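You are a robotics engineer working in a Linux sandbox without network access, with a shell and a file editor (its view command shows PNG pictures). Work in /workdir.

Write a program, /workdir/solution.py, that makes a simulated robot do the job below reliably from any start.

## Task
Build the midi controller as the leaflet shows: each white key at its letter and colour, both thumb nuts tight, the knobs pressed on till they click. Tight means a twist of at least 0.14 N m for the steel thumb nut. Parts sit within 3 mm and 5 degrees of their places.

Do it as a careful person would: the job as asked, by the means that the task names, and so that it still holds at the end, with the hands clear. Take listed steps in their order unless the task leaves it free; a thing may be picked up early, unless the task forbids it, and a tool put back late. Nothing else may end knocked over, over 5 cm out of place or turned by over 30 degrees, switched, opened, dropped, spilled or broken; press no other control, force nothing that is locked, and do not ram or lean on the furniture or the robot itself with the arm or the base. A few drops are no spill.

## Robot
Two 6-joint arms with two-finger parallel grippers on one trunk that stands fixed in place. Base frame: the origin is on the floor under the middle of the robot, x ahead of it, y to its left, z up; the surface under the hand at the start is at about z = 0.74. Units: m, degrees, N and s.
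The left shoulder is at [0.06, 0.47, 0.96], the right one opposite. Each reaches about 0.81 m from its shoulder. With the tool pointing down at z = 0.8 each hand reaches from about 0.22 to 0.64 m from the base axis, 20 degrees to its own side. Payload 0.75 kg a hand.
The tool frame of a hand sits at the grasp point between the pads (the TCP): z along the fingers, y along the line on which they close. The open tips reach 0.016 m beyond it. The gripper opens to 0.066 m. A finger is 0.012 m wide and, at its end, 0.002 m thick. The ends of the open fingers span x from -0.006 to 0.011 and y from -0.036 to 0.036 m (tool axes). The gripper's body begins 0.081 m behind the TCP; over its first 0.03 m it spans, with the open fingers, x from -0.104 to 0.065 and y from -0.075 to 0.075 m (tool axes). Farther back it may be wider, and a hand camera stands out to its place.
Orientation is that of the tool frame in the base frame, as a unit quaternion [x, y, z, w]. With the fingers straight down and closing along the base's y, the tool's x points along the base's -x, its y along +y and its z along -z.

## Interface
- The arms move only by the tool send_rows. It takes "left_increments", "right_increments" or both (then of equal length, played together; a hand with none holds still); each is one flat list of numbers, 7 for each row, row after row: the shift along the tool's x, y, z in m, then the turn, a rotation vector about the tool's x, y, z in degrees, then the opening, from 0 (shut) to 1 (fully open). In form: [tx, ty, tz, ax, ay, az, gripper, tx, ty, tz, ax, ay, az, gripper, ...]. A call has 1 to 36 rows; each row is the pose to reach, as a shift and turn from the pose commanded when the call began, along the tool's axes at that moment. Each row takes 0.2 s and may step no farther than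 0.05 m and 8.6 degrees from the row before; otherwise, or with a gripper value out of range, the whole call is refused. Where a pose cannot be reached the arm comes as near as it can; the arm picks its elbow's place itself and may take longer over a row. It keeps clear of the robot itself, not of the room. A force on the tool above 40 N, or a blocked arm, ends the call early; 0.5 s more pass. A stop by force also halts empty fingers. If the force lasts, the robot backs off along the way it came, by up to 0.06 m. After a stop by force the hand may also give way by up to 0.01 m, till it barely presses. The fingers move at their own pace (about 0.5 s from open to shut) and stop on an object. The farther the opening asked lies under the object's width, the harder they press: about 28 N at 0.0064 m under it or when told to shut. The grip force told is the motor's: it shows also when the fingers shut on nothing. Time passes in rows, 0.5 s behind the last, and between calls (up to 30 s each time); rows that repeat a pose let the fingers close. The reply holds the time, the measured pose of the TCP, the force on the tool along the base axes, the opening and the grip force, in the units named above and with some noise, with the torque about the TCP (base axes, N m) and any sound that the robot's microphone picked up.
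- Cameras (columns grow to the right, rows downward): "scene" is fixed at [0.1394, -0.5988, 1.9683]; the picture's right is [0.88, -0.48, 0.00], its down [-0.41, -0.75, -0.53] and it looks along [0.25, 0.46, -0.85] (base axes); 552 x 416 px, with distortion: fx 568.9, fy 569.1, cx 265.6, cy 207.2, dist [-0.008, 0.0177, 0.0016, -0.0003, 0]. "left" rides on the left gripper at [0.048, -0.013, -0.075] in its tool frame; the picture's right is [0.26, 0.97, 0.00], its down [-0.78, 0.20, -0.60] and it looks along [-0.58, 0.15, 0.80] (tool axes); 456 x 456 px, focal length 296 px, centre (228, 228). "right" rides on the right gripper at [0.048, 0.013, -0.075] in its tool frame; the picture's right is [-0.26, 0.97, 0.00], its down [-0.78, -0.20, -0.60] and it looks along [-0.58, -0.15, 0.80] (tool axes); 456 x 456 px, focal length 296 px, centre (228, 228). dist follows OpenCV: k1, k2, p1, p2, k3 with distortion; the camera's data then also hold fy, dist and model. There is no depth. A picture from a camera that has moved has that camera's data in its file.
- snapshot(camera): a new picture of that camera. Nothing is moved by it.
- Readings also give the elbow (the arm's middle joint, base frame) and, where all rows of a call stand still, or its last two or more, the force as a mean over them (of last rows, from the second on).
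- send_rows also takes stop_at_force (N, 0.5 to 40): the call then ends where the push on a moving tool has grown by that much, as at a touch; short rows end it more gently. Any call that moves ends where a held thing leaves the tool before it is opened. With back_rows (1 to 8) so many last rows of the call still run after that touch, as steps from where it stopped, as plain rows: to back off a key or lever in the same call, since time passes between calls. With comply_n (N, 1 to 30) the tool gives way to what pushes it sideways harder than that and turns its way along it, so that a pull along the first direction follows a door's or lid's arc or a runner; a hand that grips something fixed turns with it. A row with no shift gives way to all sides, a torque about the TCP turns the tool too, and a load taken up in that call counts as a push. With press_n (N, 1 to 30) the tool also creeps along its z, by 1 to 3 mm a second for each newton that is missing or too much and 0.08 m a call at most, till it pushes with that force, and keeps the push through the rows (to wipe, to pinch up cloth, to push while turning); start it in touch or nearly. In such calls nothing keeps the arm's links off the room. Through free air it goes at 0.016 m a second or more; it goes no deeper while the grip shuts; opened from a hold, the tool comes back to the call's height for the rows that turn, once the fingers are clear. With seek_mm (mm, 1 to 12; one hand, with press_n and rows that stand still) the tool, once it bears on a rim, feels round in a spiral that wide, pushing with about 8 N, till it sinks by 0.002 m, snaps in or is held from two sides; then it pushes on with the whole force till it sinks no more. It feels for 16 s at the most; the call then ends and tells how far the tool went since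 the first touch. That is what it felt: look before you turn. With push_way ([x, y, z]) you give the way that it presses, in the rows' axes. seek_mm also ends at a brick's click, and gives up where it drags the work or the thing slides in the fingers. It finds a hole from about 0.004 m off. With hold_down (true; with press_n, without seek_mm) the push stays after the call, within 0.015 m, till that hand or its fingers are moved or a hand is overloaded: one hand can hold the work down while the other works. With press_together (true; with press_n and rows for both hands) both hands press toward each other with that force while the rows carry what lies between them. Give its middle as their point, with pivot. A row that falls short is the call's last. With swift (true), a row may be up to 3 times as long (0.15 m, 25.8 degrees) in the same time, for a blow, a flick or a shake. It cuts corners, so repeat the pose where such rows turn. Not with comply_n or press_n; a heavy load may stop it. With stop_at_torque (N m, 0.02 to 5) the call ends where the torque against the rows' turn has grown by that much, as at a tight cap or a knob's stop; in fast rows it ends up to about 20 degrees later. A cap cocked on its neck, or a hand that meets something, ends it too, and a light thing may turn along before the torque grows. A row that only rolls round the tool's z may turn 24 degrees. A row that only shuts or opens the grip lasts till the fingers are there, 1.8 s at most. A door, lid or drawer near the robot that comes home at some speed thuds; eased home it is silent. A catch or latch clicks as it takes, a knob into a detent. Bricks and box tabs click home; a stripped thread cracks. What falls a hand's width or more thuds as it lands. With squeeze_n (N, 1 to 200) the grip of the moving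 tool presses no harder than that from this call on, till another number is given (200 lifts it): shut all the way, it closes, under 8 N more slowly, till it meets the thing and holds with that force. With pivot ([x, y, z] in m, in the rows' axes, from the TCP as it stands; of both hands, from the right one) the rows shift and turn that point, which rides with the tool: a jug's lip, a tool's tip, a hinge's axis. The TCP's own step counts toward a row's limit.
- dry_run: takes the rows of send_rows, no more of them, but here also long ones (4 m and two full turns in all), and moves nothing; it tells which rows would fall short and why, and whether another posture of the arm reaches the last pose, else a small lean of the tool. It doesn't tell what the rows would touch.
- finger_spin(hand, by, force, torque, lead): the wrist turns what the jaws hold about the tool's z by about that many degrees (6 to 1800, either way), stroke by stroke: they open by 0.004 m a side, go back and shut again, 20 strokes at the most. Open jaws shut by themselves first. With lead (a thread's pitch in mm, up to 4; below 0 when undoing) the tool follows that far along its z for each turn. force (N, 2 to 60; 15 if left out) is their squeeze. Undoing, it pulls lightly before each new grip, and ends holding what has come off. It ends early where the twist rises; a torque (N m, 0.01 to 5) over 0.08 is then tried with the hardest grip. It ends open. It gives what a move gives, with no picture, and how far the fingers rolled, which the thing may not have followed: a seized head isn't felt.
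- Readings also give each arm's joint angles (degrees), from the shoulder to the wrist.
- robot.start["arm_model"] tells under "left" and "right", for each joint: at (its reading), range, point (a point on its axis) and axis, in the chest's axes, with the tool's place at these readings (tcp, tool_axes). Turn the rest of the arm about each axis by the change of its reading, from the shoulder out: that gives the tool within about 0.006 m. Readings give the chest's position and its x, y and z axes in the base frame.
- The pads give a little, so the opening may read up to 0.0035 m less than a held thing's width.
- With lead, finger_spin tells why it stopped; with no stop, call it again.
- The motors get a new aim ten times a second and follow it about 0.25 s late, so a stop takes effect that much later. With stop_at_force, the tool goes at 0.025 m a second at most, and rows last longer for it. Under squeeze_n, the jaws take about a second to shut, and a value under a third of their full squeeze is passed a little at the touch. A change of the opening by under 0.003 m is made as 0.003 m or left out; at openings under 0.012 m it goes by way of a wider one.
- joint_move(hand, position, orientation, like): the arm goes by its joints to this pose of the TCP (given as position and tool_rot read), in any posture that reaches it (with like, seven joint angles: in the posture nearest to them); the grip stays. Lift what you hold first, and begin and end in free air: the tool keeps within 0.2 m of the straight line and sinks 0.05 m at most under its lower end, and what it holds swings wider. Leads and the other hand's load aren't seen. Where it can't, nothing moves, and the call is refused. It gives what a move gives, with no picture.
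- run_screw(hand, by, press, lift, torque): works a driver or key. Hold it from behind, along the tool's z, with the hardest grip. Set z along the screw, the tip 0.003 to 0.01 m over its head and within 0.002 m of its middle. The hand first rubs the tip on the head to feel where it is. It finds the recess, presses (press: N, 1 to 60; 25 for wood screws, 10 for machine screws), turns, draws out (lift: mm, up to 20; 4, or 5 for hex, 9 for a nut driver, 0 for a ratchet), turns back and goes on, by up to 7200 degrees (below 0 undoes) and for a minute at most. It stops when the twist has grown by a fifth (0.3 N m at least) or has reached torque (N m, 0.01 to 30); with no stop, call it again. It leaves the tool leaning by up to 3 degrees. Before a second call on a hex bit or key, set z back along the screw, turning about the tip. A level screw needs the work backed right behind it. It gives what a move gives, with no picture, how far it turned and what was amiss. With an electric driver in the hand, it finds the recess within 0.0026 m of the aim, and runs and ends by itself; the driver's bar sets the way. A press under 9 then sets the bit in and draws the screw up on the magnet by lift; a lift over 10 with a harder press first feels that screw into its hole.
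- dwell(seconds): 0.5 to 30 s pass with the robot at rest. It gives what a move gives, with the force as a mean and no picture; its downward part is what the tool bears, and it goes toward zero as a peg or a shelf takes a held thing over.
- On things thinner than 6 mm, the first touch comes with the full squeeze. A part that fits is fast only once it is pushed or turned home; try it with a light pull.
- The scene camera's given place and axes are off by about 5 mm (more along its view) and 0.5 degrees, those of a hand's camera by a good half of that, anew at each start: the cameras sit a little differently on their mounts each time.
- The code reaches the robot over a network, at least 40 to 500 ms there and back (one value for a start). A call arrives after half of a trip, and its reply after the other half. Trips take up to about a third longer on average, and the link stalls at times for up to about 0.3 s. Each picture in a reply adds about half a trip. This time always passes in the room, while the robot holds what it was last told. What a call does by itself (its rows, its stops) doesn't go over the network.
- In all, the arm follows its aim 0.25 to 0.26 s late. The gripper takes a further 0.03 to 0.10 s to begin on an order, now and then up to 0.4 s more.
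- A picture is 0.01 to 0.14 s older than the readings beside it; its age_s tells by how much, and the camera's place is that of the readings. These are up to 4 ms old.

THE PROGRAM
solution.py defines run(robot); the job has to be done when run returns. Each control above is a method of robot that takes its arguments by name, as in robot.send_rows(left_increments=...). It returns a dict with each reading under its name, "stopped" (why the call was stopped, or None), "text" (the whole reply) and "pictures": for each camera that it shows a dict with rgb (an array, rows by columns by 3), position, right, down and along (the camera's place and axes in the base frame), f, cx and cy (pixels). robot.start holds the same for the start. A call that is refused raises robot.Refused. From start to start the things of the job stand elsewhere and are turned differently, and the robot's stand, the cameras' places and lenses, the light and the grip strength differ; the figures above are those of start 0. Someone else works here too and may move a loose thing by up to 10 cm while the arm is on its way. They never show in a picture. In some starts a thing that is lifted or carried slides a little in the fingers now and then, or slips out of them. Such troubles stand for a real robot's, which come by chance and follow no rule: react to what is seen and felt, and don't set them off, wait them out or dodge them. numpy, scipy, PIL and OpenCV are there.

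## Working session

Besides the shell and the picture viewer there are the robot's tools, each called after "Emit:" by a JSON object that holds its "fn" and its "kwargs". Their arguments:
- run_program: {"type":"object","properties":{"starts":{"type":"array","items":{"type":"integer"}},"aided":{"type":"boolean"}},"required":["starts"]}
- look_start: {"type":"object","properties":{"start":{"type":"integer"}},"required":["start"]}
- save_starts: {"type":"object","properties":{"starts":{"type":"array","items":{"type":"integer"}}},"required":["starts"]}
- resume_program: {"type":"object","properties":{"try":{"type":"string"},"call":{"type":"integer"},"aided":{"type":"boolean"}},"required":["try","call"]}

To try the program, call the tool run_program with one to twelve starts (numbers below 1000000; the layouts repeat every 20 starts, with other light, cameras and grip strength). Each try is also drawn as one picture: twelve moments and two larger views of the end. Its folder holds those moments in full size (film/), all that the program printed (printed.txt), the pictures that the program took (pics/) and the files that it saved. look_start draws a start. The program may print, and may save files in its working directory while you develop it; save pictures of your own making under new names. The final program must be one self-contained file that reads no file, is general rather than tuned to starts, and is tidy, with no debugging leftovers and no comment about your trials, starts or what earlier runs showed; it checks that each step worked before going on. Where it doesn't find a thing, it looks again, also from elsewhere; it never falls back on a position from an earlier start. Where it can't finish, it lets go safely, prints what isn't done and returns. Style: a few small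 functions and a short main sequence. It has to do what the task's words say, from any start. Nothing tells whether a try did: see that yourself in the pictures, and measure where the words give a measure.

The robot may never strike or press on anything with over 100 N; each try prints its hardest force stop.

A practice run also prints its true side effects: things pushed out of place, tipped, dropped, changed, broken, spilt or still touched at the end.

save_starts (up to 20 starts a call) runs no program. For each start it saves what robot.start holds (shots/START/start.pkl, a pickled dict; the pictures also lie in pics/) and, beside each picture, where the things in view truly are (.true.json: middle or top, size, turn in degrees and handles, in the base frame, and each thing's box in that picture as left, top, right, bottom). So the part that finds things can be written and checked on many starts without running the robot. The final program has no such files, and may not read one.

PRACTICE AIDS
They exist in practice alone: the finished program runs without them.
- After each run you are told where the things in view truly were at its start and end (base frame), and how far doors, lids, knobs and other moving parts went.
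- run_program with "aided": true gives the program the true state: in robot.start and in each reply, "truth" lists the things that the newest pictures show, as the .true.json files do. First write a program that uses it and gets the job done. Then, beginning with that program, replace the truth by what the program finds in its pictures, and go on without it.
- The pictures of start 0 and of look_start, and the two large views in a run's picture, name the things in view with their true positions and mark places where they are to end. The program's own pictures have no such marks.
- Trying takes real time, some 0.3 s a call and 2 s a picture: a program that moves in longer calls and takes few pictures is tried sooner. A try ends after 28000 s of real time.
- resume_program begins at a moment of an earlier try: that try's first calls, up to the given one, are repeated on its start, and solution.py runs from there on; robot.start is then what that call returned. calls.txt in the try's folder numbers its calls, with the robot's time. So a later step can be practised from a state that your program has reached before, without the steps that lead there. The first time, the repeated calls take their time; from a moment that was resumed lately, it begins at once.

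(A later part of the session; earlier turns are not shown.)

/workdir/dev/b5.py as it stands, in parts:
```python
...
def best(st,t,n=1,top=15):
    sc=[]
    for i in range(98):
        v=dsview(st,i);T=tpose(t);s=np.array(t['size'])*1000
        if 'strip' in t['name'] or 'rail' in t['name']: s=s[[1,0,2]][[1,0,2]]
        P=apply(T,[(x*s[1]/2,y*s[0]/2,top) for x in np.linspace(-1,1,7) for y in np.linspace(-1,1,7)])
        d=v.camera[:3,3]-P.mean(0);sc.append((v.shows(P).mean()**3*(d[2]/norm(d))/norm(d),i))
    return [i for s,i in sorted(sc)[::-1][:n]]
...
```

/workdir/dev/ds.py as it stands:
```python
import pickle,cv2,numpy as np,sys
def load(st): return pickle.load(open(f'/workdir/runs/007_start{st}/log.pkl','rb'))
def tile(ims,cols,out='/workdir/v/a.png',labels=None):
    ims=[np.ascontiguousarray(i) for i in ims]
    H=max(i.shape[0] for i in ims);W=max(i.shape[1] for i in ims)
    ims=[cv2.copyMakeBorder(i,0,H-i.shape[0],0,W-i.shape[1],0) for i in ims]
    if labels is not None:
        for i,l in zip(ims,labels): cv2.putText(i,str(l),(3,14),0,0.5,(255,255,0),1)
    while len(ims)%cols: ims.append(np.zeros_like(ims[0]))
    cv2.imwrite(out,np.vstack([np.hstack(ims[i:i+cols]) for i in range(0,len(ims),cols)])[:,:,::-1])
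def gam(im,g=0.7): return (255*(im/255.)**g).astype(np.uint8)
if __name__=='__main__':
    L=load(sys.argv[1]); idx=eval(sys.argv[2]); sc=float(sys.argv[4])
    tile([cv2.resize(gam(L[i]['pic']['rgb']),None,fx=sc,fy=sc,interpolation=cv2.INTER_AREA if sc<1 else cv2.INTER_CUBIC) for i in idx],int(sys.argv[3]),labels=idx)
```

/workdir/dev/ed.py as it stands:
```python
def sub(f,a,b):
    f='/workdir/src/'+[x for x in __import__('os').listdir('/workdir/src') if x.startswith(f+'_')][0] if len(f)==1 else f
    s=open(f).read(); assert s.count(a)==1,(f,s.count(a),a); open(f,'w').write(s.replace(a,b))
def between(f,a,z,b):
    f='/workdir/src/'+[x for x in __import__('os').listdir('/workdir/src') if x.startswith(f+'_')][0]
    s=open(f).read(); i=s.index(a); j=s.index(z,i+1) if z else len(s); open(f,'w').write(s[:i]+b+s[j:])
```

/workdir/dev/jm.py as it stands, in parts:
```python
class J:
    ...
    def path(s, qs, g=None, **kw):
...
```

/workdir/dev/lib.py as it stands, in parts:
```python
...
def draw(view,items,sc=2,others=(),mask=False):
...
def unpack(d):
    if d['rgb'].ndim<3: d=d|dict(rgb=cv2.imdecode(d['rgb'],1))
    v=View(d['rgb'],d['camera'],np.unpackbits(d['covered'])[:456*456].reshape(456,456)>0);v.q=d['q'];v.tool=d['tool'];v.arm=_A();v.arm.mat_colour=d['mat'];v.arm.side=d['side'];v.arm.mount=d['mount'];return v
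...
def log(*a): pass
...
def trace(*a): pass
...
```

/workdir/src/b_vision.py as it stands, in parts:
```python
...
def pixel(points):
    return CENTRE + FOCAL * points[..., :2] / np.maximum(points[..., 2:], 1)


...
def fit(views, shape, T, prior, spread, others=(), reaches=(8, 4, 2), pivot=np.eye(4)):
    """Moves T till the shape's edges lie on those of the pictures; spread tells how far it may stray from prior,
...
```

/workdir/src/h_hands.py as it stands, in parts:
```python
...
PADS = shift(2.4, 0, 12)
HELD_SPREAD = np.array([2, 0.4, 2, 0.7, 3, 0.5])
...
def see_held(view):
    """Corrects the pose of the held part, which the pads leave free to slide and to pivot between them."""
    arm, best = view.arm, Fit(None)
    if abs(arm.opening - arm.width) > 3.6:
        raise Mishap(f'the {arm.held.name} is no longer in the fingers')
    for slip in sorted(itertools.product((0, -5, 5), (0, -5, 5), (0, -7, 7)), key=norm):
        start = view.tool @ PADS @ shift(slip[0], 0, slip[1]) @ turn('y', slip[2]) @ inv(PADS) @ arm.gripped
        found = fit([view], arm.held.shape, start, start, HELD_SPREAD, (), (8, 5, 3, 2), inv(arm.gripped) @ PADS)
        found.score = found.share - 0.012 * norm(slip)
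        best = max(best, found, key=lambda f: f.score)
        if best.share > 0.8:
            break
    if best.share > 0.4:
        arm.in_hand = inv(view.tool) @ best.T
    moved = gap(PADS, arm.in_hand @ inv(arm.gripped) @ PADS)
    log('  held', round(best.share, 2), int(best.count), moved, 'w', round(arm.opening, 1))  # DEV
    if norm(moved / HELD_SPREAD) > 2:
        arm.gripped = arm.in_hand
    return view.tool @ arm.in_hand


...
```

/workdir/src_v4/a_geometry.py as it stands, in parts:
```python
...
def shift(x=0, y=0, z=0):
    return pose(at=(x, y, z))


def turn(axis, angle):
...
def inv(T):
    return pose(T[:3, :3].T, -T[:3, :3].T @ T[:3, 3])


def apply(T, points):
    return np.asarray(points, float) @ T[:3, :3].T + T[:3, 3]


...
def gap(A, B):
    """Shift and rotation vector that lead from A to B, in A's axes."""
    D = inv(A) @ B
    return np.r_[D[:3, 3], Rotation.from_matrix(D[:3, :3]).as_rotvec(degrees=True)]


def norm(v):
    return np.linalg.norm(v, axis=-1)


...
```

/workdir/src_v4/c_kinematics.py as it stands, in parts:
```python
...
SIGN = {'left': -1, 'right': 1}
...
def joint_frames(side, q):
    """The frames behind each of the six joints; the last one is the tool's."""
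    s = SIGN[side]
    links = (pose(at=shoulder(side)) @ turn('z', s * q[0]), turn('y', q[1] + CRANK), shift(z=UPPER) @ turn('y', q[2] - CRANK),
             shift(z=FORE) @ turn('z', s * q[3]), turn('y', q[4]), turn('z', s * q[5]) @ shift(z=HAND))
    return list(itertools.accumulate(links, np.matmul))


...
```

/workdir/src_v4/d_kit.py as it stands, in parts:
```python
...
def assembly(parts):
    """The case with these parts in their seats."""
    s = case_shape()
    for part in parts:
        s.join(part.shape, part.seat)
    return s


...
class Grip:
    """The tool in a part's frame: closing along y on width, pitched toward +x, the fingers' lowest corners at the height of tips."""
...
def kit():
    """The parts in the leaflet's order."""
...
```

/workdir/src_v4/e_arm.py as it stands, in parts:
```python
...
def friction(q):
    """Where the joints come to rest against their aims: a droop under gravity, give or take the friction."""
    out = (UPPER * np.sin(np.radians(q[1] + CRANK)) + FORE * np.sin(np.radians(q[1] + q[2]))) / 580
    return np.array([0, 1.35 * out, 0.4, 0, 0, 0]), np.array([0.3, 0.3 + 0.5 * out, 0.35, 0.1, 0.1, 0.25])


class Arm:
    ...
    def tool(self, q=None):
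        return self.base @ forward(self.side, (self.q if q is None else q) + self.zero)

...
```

```bash
cd /workdir/dev && cat > t5.py <<'E'
from lib import *
import re
P={p.name:p for p in kit()}
for run in sys.argv[1:]:
  L=open(f'/workdir/runs/{run}/log.txt').read().split('\n');mv={};cur=None
  for l in L:
    m=re.match(r'MOVE (.*?) (left|right) (\(.*?\)) (-?\d+) (\d)',l)
    if m: cur=(eval(m[3]),int(m[4]),int(m[5]))
    m=re.match(r'  shot (\d+) ',l)
    if m: mv[int(m[1])]=cur
  last=None
  for f in sorted(glob.glob(f'/workdir/runs/{run}/v[0-9]*.pkl')):
    d=pickle.load(open(f,'rb'));k,name=d['tag'].split(' ',1);i=int(f[-7:-4])
    if k=='fetch': last=None
    if name not in P or k not in('hover','end') or P[name].kind not in os.environ['K']: continue
    v=unpack(d);a=v.arm;a.held=P[name];a.opening=a.width=d['opening'];G=inv(Grip(mv[i][0],0,*mv[i][1:]).T)
    if last is None: print();print(run[4:],name,mv[i],end=': ');last=G;n=0
    a.gripped=a.in_hand=last;see_held(v);last=a.gripped;n+=1
    if n<6: print(gap(inv(G)@PADS,inv(G)@a.in_hand@inv(G)@PADS)[[0,2,4]].round(1),end='')
E
K=whiteblack python3 t5.py 024_start5 024_start2 024_start7 | sed -E 's/ +/ /g; s/\[ /[/g'
```

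```text
start5 C key ((-35, 0, 9.5), 0, 1): [-0.9 -1.3 2. ][-0.7 -1.4 1.8][-0.8 -1. 1.1]
start5 D key ((-12, 0.0, 9.5), 0, 1): [-0.6 -0.7 0. ][-0.6 -0.7 -0. ][-0.5 -0.8 0.2]
start5 E key ((-12, -4.7, 9.5), 6, 1): [-3.7 0.7 1.4][-3.4 0.8 1.1][-3.2 0.6 1. ]
start5 F key ((-35, 0, 9.5), 6, 1): [1.6 -3. 3. ][1.5 -2.7 3. ][2.2 -3.2 3.2]
start5 G key ((-12, 1.665, 9.5), 18, 1): [-1.3 -0.5 0.3][-1.3 -0.5 1. ][-1.2 -0.6 0.7]
start5 A key ((-12, -1.665, 9.5), 24, 1): [-0.3 -1.4 0.1][-0.3 -1.5 0.1][-0.2 -1.5 0.3]
start5 B key ((-48, 0, 9.5), 24, 0): [0.4 -0.5 -0.5][0.4 -0.6 -0.5][0.4 -0.6 -0.8]
start5 high C key ((-48, 0, 9.5), 30, 1): [1.2 0.7 -0.5][1.3 0.5 0.8][1.2 0.6 1.1]
start5 C# key ((-3, 0, 17.5), 6, 1): [0.5 -2.1 1.2][0.2 -1.8 0.7][0.3 -1.7 1.4]
start5 D# key ((-3, 0, 17.5), 12, 1): [0.2 -0.8 1.2][0.2 -0.7 1.2][0.3 -0.8 1.4]
start5 F# key ((-36, 0, 17.5), 36, 1): [0.2 -0.8 -0.1][-0.6 0.1 7. ][-0.6 -0. 7.5][-0.6 0. 7.3][-0.6 -0. 7.4]
start5 F# key ((-3, 0, 17.5), 12, 1): [0.5 -1.7 0.5][-0.4 -1.2 0.5][0.3 0.1 -2.4]
start2 C key ((-48, 0, 9.5), 24, 1): [1.2 -0. -0.9][1.3 -0.2 -0.5][1.2 -0.1 -0.4]
start2 D key ((-48, 0, 9.5), 30, 0): [-0.8 -1. -0.2][-0.8 -1. -0.2][-0.8 -1.1 -0.2]
start2 E key ((-48, 0, 9.5), 36, 1): [1.9 -1.4 1.6]
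start2 E key ((-48, 0, 9.5), 36, 1): [1.1 -0.5 1.4]
start2 F key ((-48, 0, 9.5), 24, 0): [-0.2 -0.7 -0.2][-0.2 -0.7 -0.2][-0.2 -0.5 -0.5]
start2 G key ((-12, 1.665, 9.5), 18, 1): [0.2 -2.3 1.2][0.1 -2.3 1.5][-0.1 -1.8 2.1]
start2 A key ((-12, -1.665, 9.5), 18, 1): [0.8 -1. 0.7][0.4 -0.8 1.8][0.6 -0.7 1.8]
start2 B key ((-12, -5.050000000000001, 9.5), 12, 1): [0.2 -0.9 0.9][0. -0.8 1.6][-0.2 -0.4 1.8]
start2 high C key ((-35, 0, 9.5), 6, 1): [-1.8 0.3 -0.7][-1.6 -0.1 0. ][-1.6 -0. -0.1]
start2 C# key ((-20, 0, 17.5), 18, 1): [-0.2 -0.4 5.7][-0. -0.9 7.2][-0. -0.9 7.9]
start7 C key ((-35, 0, 9.5), 18, 1): [1.3 -1. 1.2][1.3 -0.9 1.2][1.3 -0.8 1.2]
start7 D key ((-48, 0, 9.5), 24, 1): [0.3 -1.4 1.2][0.3 -1.5 1.3][0.4 -1.6 1.4]
start7 E key ((-48, 0, 9.5), 30, 1): [1.3 -1.2 0.7][1.3 -1.2 0.8][1.3 -1.2 0.7]
start7 F key ((-48, 0, 9.5), 36, 1): [-0.5 0.3 0.3][-0.5 0.1 0.6][-0.4 -0.1 1.7]
start7 G key ((-35, 0, 9.5), 42, 1): [-0.2 -0.2 1.1]
start7 G key ((-48, 0, 9.5), 42, 1): [0.7 -0.2 0. ][0.7 -0.3 0.1][0.8 -0.4 0.3]
start7 A key ((-48, 0, 9.5), 18, 1): [1.8 -1.5 1.1][1.9 -1.6 0.9][1.9 -1.6 0.6]
start7 B key ((-60, 0, 9.5), 18, 0): [0. -0.4 -0.2][0.1 -0.5 -0.3][0. -0.3 -0.3]
start7 high C key ((-60, 0, 9.5), 18, 0): [-1.7 -1.2 -0.3][-1.7 -1.2 -0.3][-1.7 -1.2 -0.3]
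```

```bash
cd /workdir/dev && cat > t6.py <<'E'
from lib import *
P={p.name:p for p in kit()}
ims=[]
for run,i,g in(('024_start5',62,((-36,0,17.5),0,36,1)),('024_start2',58,((-20,0,17.5),0,18,1))):
  d=pickle.load(open(f'/workdir/runs/{run}/v{i:03d}.pkl','rb'));v=unpack(d);p=P['C# key'];G=inv(Grip(*g).T)
  for pitch in(0,-7,7):
    s=v.tool@PADS@turn('y',pitch)@inv(PADS)@G
    f=fit([v],p.shape,s,s,HELD_SPREAD,(),(8,5,3,2),inv(G)@PADS);print(run,pitch,round(f.share,2),round(f.count),gap(PADS,inv(v.tool)@f.T@inv(G)@PADS))
    im=draw(v,[(p.shape,f.T)],4);uv=pixel(apply(inv(v.camera)@f.T,p.middle))*4;x=int(uv[0])
    ims.append(im[:950,x-125:x+125])
cv2.imwrite('/workdir/v/a.png',np.hstack(ims)[...,::-1])
E
python3 t6.py
```

```text
024_start5 0 0.69 47 [ 0.68  0.3  -0.28  0.2   1.8  -0.06]
024_start5 -7 0.53 50 [ 1.04  0.02  0.96  0.38 -6.05 -0.18]
024_start5 7 0.82 48 [-0.58  0.34  0.1   0.11  7.03  0.03]
024_start2 0 0.68 37 [ 0.08  0.12 -1.32 -0.14  1.39  0.08]
024_start2 -7 0.68 40 [ 0.29  0.17  0.78  0.04 -6.75 -0.08]
024_start2 7 0.93 44 [-0.04  0.31 -0.95 -0.2   7.21  0.18]
```

View /workdir/v/a.png

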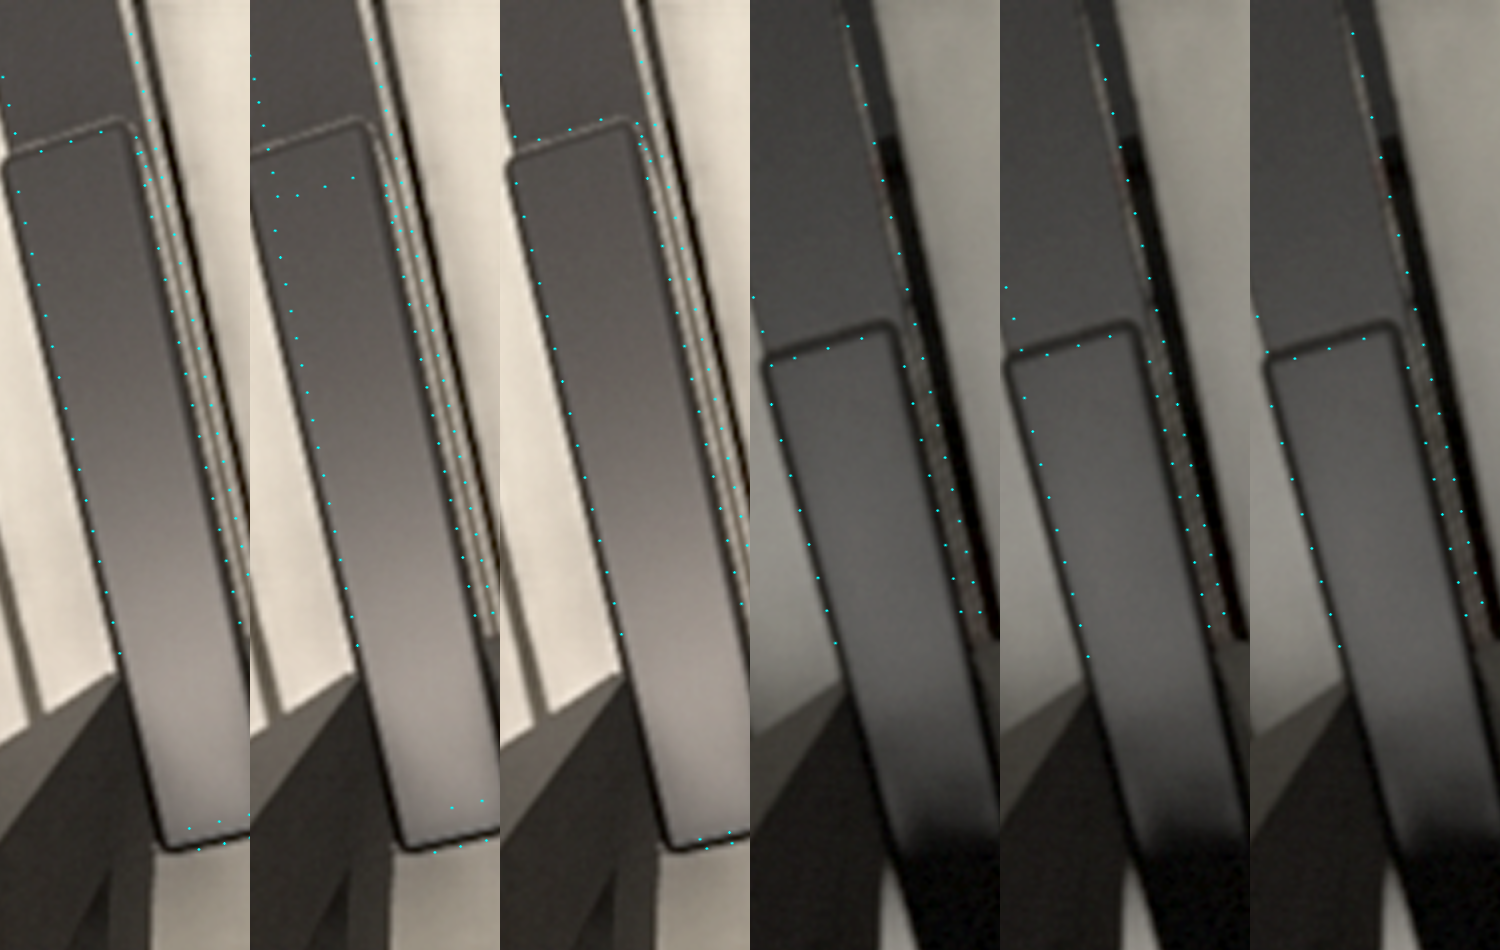

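```bash
cd /workdir/dev && cat > t7.py <<'E'
from lib import *
def jac(side,q):
    F=joint_frames(side,q);s=SIGN[side];p=F[-1][:3,3]/1000
    ax=[F[0][:3,2]*s,F[1][:3,1],F[2][:3,1],F[3][:3,2]*s,F[4][:3,1],F[5][:3,2]*s]
    return np.array([np.r_[np.cross(a,p-f[:3,3]/1000),a] for a,f in zip(ax,F)])
for run in sorted(glob.glob('/workdir/runs/024_*')):
  T=[t for t in pickle.load(open(run+'/trace.pkl','rb')) if t['kind']=='reply' and t['n']>1]
  for side in SIGN:
    R=[t for t in T if t['side']==side]
    if len(R)<100: continue
    tau=np.array([jac(side,t['q'])@np.r_[t['F'],t['M']] for t in R]);d=np.array([t['q']-t['aim']-friction(t['q'])[0] for t in R])
    ok=(abs(np.array([t['q']-t['aim'] for t in R])).max(1)>0.05)&(abs(d).max(1)<12)
    out=[]
    for j in range(6):
        x,y=d[ok,j],tau[ok,j];k=np.polyfit(x,y,1);out.append(f'{k[0]:.2f}/{k[1]:.2f}/r{np.corrcoef(x,y)[0,1]:.2f}/m{abs(x).max():.1f}')
    print(run[-7:],side[0],*out)
E
python3 t7.py
```

```text
_start1 l 0.88/0.00/r0.73/m3.7 1.59/0.02/r0.77/m2.3 1.54/-0.21/r0.57/m1.8 0.36/-0.03/r0.38/m1.1 0.46/-0.10/r0.16/m0.9 0.13/-0.00/r0.66/m1.0
start11 l 1.08/-0.01/r0.73/m3.4 1.23/0.08/r0.53/m1.5 1.14/-0.14/r0.30/m1.7 0.08/-0.02/r0.15/m2.8 0.99/0.03/r0.27/m1.3 0.08/0.01/r0.53/m2.9
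start11 r 2.42/0.11/r0.69/m1.1 -0.17/-0.04/r-0.13/m1.9 1.64/-0.05/r0.63/m3.0 0.13/0.02/r0.35/m1.9 -1.33/0.73/r-0.42/m2.0 0.01/0.01/r0.12/m5.1
_start2 l 0.27/0.01/r0.15/m0.6 1.22/0.07/r0.70/m1.4 2.31/-0.16/r0.72/m1.3 0.08/0.00/r0.11/m0.7 0.68/-0.00/r0.16/m0.9 0.09/-0.00/r0.57/m0.8
_start2 r 0.44/0.01/r0.34/m0.7 1.41/0.21/r0.78/m1.2 2.18/-0.10/r0.76/m1.1 -0.05/0.01/r-0.09/m1.1 0.17/0.08/r0.06/m0.8 0.09/-0.00/r0.61/m1.0
_start3 r 1.16/0.03/r0.68/m2.9 0.97/0.04/r0.47/m1.4 2.37/-0.39/r0.59/m1.6 0.13/-0.00/r0.22/m2.6 1.30/-0.09/r0.30/m0.9 0.09/-0.01/r0.59/m4.1
_start5 l 0.31/0.01/r0.15/m0.5 1.33/0.19/r0.75/m1.6 1.94/-0.17/r0.69/m1.7 -0.06/0.00/r-0.08/m1.0 0.34/0.03/r0.11/m1.1 0.11/0.00/r0.63/m1.2
_start5 r 0.24/-0.00/r0.12/m0.9 1.48/-0.00/r0.71/m1.9 1.87/-0.29/r0.66/m1.8 -0.03/-0.01/r-0.04/m0.8 0.17/-0.02/r0.05/m1.1 0.12/-0.00/r0.74/m1.2
_start7 l 0.33/-0.06/r0.10/m0.5 1.21/0.18/r0.78/m1.6 1.39/-0.11/r0.57/m2.0 -0.00/0.01/r-0.01/m1.4 0.56/0.03/r0.18/m0.9 0.06/-0.00/r0.43/m1.6
_start7 r 1.10/0.02/r0.81/m3.0 1.30/0.11/r0.71/m1.2 2.44/-0.27/r0.75/m1.3 0.18/-0.03/r0.22/m1.0 0.70/-0.07/r0.18/m0.8 0.11/-0.00/r0.62/m1.1
```

```bash
cd /workdir/dev && cat > t8.py <<'E'
from lib import *
exec(open('t7.py').read().split('for run in')[0].split('\n',1)[1])
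for run in sorted(glob.glob('/workdir/runs/024_*')):
  T=[t for t in pickle.load(open(run+'/trace.pkl','rb')) if t['kind']=='reply' and t['n']>1 and norm(t['F'])>11 and t['call']=='joint_move']
  for t in T[:5]:
    tau=jac(t['side'],t['q'])@np.r_[t['F'],t['M']];print(run[-7:],t['n'],t['F'],'tau',tau[:5],'d',(t['q']-t['aim'])[:5],'q4',t['q'][4].round())
E
python3 t8.py | sed -E 's/ +/ /g; s/\[ /[/g'
```

```text
_start0 108 [13.9 -7.7 -5. ] tau [-2.39 0.3 -3.15 -0.17 -2.85] d [-0.86 2.38 -0.65 -0.47 -0.03] q4 52.0
_start0 109 [13.6 -7.7 -5.2] tau [-2.23 0.39 -3.19 -0.06 -2.76] d [-1.49 2.18 -0.22 -0.03 -0.36] q4 50.0
_start0 110 [13. -5. -4.] tau [-3.13 -0.03 -3.05 -0.49 -2.59] d [-1.81 2.16 -0.29 -0.62 -0.39] q4 49.0
_start0 111 [14.1 -5.4 -4.7] tau [-3.47 0.26 -3.17 -0.35 -2.68] d [-2.32 2.07 -0.18 -0.82 -0.41] q4 47.0
_start0 112 [12.6 -4.1 -3.3] tau [-3.39 -0.09 -2.88 -0.58 -2.31] d [-2.97 1.99 -0.08 -0.56 -0.45] q4 46.0
_start1 120 [12.6 -10.8 -5.9] tau [-1.21 0.4 -3.42 -0.23 -3.13] d [-1.01 2.5 -0.75 -0.08 -0.04] q4 60.0
_start1 121 [12.4 -9. -4.6] tau [-1.77 -0.09 -3.44 -0.46 -2.85] d [-1.44 2.36 -0.55 -0.59 -0.08] q4 59.0
_start1 122 [13.9 -9. -3.1] tau [-2.44 -0.99 -4.15 -0.85 -2.94] d [-1.98 2.39 -0.65 -0.65 0.02] q4 57.0
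_start1 123 [12.9 -7.3 -2.6] tau [-2.75 -1.02 -3.81 -1.02 -2.66] d [-2.48 2.04 -0.03 -0.7 -0.46] q4 56.0
_start1 124 [11.9 -5.2 -4.1] tau [-3.32 0.08 -2.77 -0.72 -2.31] d [-3.05 2.13 -0.2 -0.87 -0.22] q4 56.0
start11 115 [12.1 -10.1 -5.1] tau [-1.22 0.13 -3.3 -0.2 -2.95] d [-0.97 2.48 -0.45 -0.22 -0.24] q4 63.0
start11 116 [12.3 -8.4 -4.6] tau [-1.97 -0.08 -3.32 -0.72 -2.84] d [-1.42 2.29 -0.1 -0.59 -0.38] q4 61.0
start11 117 [12.3 -7.2 -4.4] tau [-2.48 0.05 -3.07 -0.56 -2.58] d [-1.97 2.29 -0.22 -0.49 -0.12] q4 60.0
start11 118 [13.5 -4.6 -4.5] tau [-3.9 0.49 -2.5 -1.24 -2.17] d [-2.6 2.43 -0.48 -0.63 0.04] q4 60.0
start11 119 [12.5 -5.9 -4.3] tau [-3.24 0. -3.01 -0.81 -2.54] d [-3.05 2.32 -0.31 -0.77 0.02] q4 59.0
_start2 215 [-6.5 13.6 1.1] tau [-1.22 1.37 2.85 0.15 2.82] d [-0.29 0.61 1.14 -0.06 0.14] q4 70.0
_start2 216 [-5.9 11.4 2.1] tau [-0.76 0.56 2.08 -0. 2.3 ] d [0.55 0.9 -0.01 0.21 0.48] q4 69.0
_start2 248 [-6.4 14.2 1.3] tau [-1.51 1.29 2.87 0.06 2.94] d [-0.46 0.44 1.41 0.34 -0.23] q4 71.0
_start2 256 [6.4 -14.8 -2.6] tau [1.64 -0.61 -2.59 0.03 -3.02] d [-0.38 2.51 0.09 0.23 0.12] q4 71.0
_start2 556 [-6.7 -8.8 0.2] tau [-0.69 1.35 3.06 0.07 2.23] d [-0.46 0.32 1.44 0.1 -0.11] q4 63.0
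_start3 113 [13. 8.9 -4.7] tau [-1.51 -0.24 -3.7 -0.49 -3.09] d [-0.89 2.43 -0.55 -0.32 -0.07] q4 64.0
_start3 114 [13.3 9.2 -5.7] tau [-1.54 0.23 -3.66 -0.37 -3.13] d [-1.44 2.25 -0.22 -0.09 -0.35] q4 62.0
_start3 115 [12.9 8. -3.7] tau [-2.03 -0.55 -3.8 -0.53 -2.82] d [-1.81 2.2 -0.18 -0.56 -0.55] q4 61.0
_start3 116 [13.2 6.1 -3. ] tau [-2.96 -0.8 -3.75 -0.75 -2.7 ] d [-2.25 2.01 0.1 -0.74 -0.56] q4 60.0
_start3 117 [14.1 3.8 -4.3] tau [-4.22 0.26 -2.87 -1.27 -2.33] d [-2.72 2.01 0.11 -0.94 -0.46] q4 59.0
_start5 126 [8.4 7.1 -3.8] tau [-1.27 0.86 -1.81 0.1 -1.82] d [-0.22 2.26 0.25 -0.26 -0.17] q4 46.0
_start5 147 [-8. -8. 3.2] tau [0.68 -0.1 2.2 -0.21 1.91] d [-0.44 0.44 1. 0.29 0.07] q4 50.0
_start5 151 [8.1 7.8 -3. ] tau [-0.77 0.11 -2.14 0.1 -2.01] d [0.36 2.31 -0.01 -0.15 -0.09] q4 55.0
_start5 286 [-5.6 9.4 1.8] tau [-1.2 0.42 2.52 -0.14 2.15] d [-0.28 0.65 0.91 0.05 0.29] q4 63.0
_start5 312 [-6.7 11.5 1. ] tau [-1.26 1.11 3.15 0.06 2.51] d [-0.27 0.59 1.02 0.26 0.04] q4 63.0
_start7 114 [12.3 9.7 -4.7] tau [-1.08 -0.17 -3.63 -0.24 -2.99] d [-0.92 2.3 -0.32 -0.49 -0.38] q4 62.0
_start7 115 [14. 8. -4.3] tau [-2.47 -0.59 -4.03 -0.81 -3.17] d [-1.42 2.22 -0.16 -0.5 -0.56] q4 61.0
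_start7 116 [12.2 7.7 -5. ] tau [-1.91 0.47 -2.99 -0.43 -2.44] d [-1.82 2.25 -0.35 -0.65 -0.15] q4 60.0
_start7 117 [13.2 5.5 -3.2] tau [-3.25 -0.55 -3.43 -1.16 -2.49] d [-2.31 2.16 -0.18 -0.76 -0.2 ] q4 59.0
_start7 118 [13.4 4.4 -3.7] tau [-3.79 -0.2 -3.11 -1.25 -2.39] d [-2.87 2.14 -0.2 -0.86 -0.12] q4 58.0
```

```bash
cd /workdir && python3 - <<'E'
import sys;sys.path.insert(0,'/workdir/dev')
from ed import *
sub('h',"found.share - 0.012 * norm(slip)","found.share - 0.025 * norm(slip)")
sub('h',"if best.share > 0.8:","if best.share > 0.62:")
E
cd dev && cat > t9.py <<'E'
from lib import *
import collections
K=kit();P={p.name:p for p in K};S=collections.defaultdict(list)
for run in sorted(glob.glob('/workdir/runs/024_*')):
  seated=[]
  for f in sorted(glob.glob(run+'/v[0-9]*.pkl')):
    d=pickle.load(open(f,'rb'));k,name=d['tag'].split(' ',1)
    if k=='turn': name='left thumb nut'
    if name not in P: continue
    v=unpack(d);p=P[name];T=d['items'][-1];A=assembly(tuple(q for q in seated if q is not p))
    if k in('hover','in','LOST','turn'):
        C=d['items'][0];g=fit([v],A,C,C,(5,5,1.5,.4,.4,2),[(p.shape,T)],(5,3,2));S['case',k,p.kind].append(g.share)
        if k=='hover':
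            D=C@shift(9,14)@turn('z',3);S['case','wrong',p.kind].append(fit([v],A,D,D,(5,5,1.5,.4,.4,2),[(p.shape,T)],(10,5,3,2)).share)
    if k in('in','fetch','turn'):
        g=fit([v],p.shape,T,T,(1,1,1,1,1,1),[(A,d['items'][0])] if k!='fetch' else (),(3,2));S['part',k,p.kind].append(g.share)
        if k=='in' and p not in seated: seated.append(p)
for k,v in sorted(S.items()): print(k,len(v),np.percentile(v,[0,10,50,90,100]))
E
python3 t9.py
```

```text
('case', 'LOST', 'knob') 12 [0.48 0.48 0.51 0.57 0.58]
('case', 'LOST', 'nut') 5 [0.48 0.49 0.56 0.56 0.56]
('case', 'hover', 'black') 14 [0.67 0.7  0.75 0.8  0.84]
('case', 'hover', 'knob') 12 [0.58 0.58 0.6  0.61 0.61]
('case', 'hover', 'nut') 10 [0.52 0.52 0.62 0.71 0.72]
('case', 'hover', 'rail') 4 [0.87 0.88 0.92 0.95 0.95]
('case', 'hover', 'strip') 6 [0.89 0.89 0.91 0.94 0.94]
('case', 'hover', 'white') 81 [0.57 0.69 0.77 0.88 0.9 ]
('case', 'in', 'black') 4 [0.79 0.81 0.85 0.86 0.87]
('case', 'in', 'nut') 3 [0.6  0.62 0.71 0.73 0.74]
('case', 'in', 'rail') 2 [0.87 0.88 0.9  0.92 0.93]
('case', 'in', 'strip') 3 [0.8  0.8  0.81 0.86 0.87]
('case', 'in', 'white') 28 [0.72 0.77 0.81 0.89 0.92]
('case', 'turn', 'nut') 22 [0.6  0.64 0.69 0.76 0.79]
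('case', 'wrong', 'black') 14 [0.05 0.07 0.14 0.21 0.23]
('case', 'wrong', 'knob') 12 [0.06 0.06 0.08 0.1  0.15]
('case', 'wrong', 'nut') 10 [0.04 0.04 0.08 0.13 0.17]
('case', 'wrong', 'rail') 4 [0.09 0.11 0.16 0.35 0.43]
('case', 'wrong', 'strip') 6 [0.05 0.06 0.08 0.11 0.12]
('case', 'wrong', 'white') 81 [0.03 0.06 0.09 0.13 0.18]
('part', 'fetch', 'black') 8 [0.36 0.6  0.8  0.87 0.87]
('part', 'fetch', 'knob') 2 [0.91 0.92 0.93 0.95 0.96]
('part', 'fetch', 'nut') 5 [0.64 0.66 0.81 0.91 0.92]
('part', 'fetch', 'rail') 2 [0.76 0.76 0.77 0.78 0.78]
('part', 'fetch', 'strip') 4 [0.71 0.72 0.76 0.8  0.82]
('part', 'fetch', 'white') 41 [0.89 0.94 0.98 0.99 0.99]
('part', 'in', 'black') 4 [0.68 0.69 0.74 0.77 0.78]
('part', 'in', 'nut') 3 [0.92 0.92 0.93 0.93 0.93]
('part', 'in', 'rail') 2 [0.76 0.76 0.77 0.78 0.78]
('part', 'in', 'strip') 3 [0.6  0.6  0.62 0.63 0.63]
('part', 'in', 'white') 28 [0.88 0.93 0.98 0.99 0.99]
('part', 'turn', 'nut') 22 [0.   0.   0.71 0.97 0.99]
```

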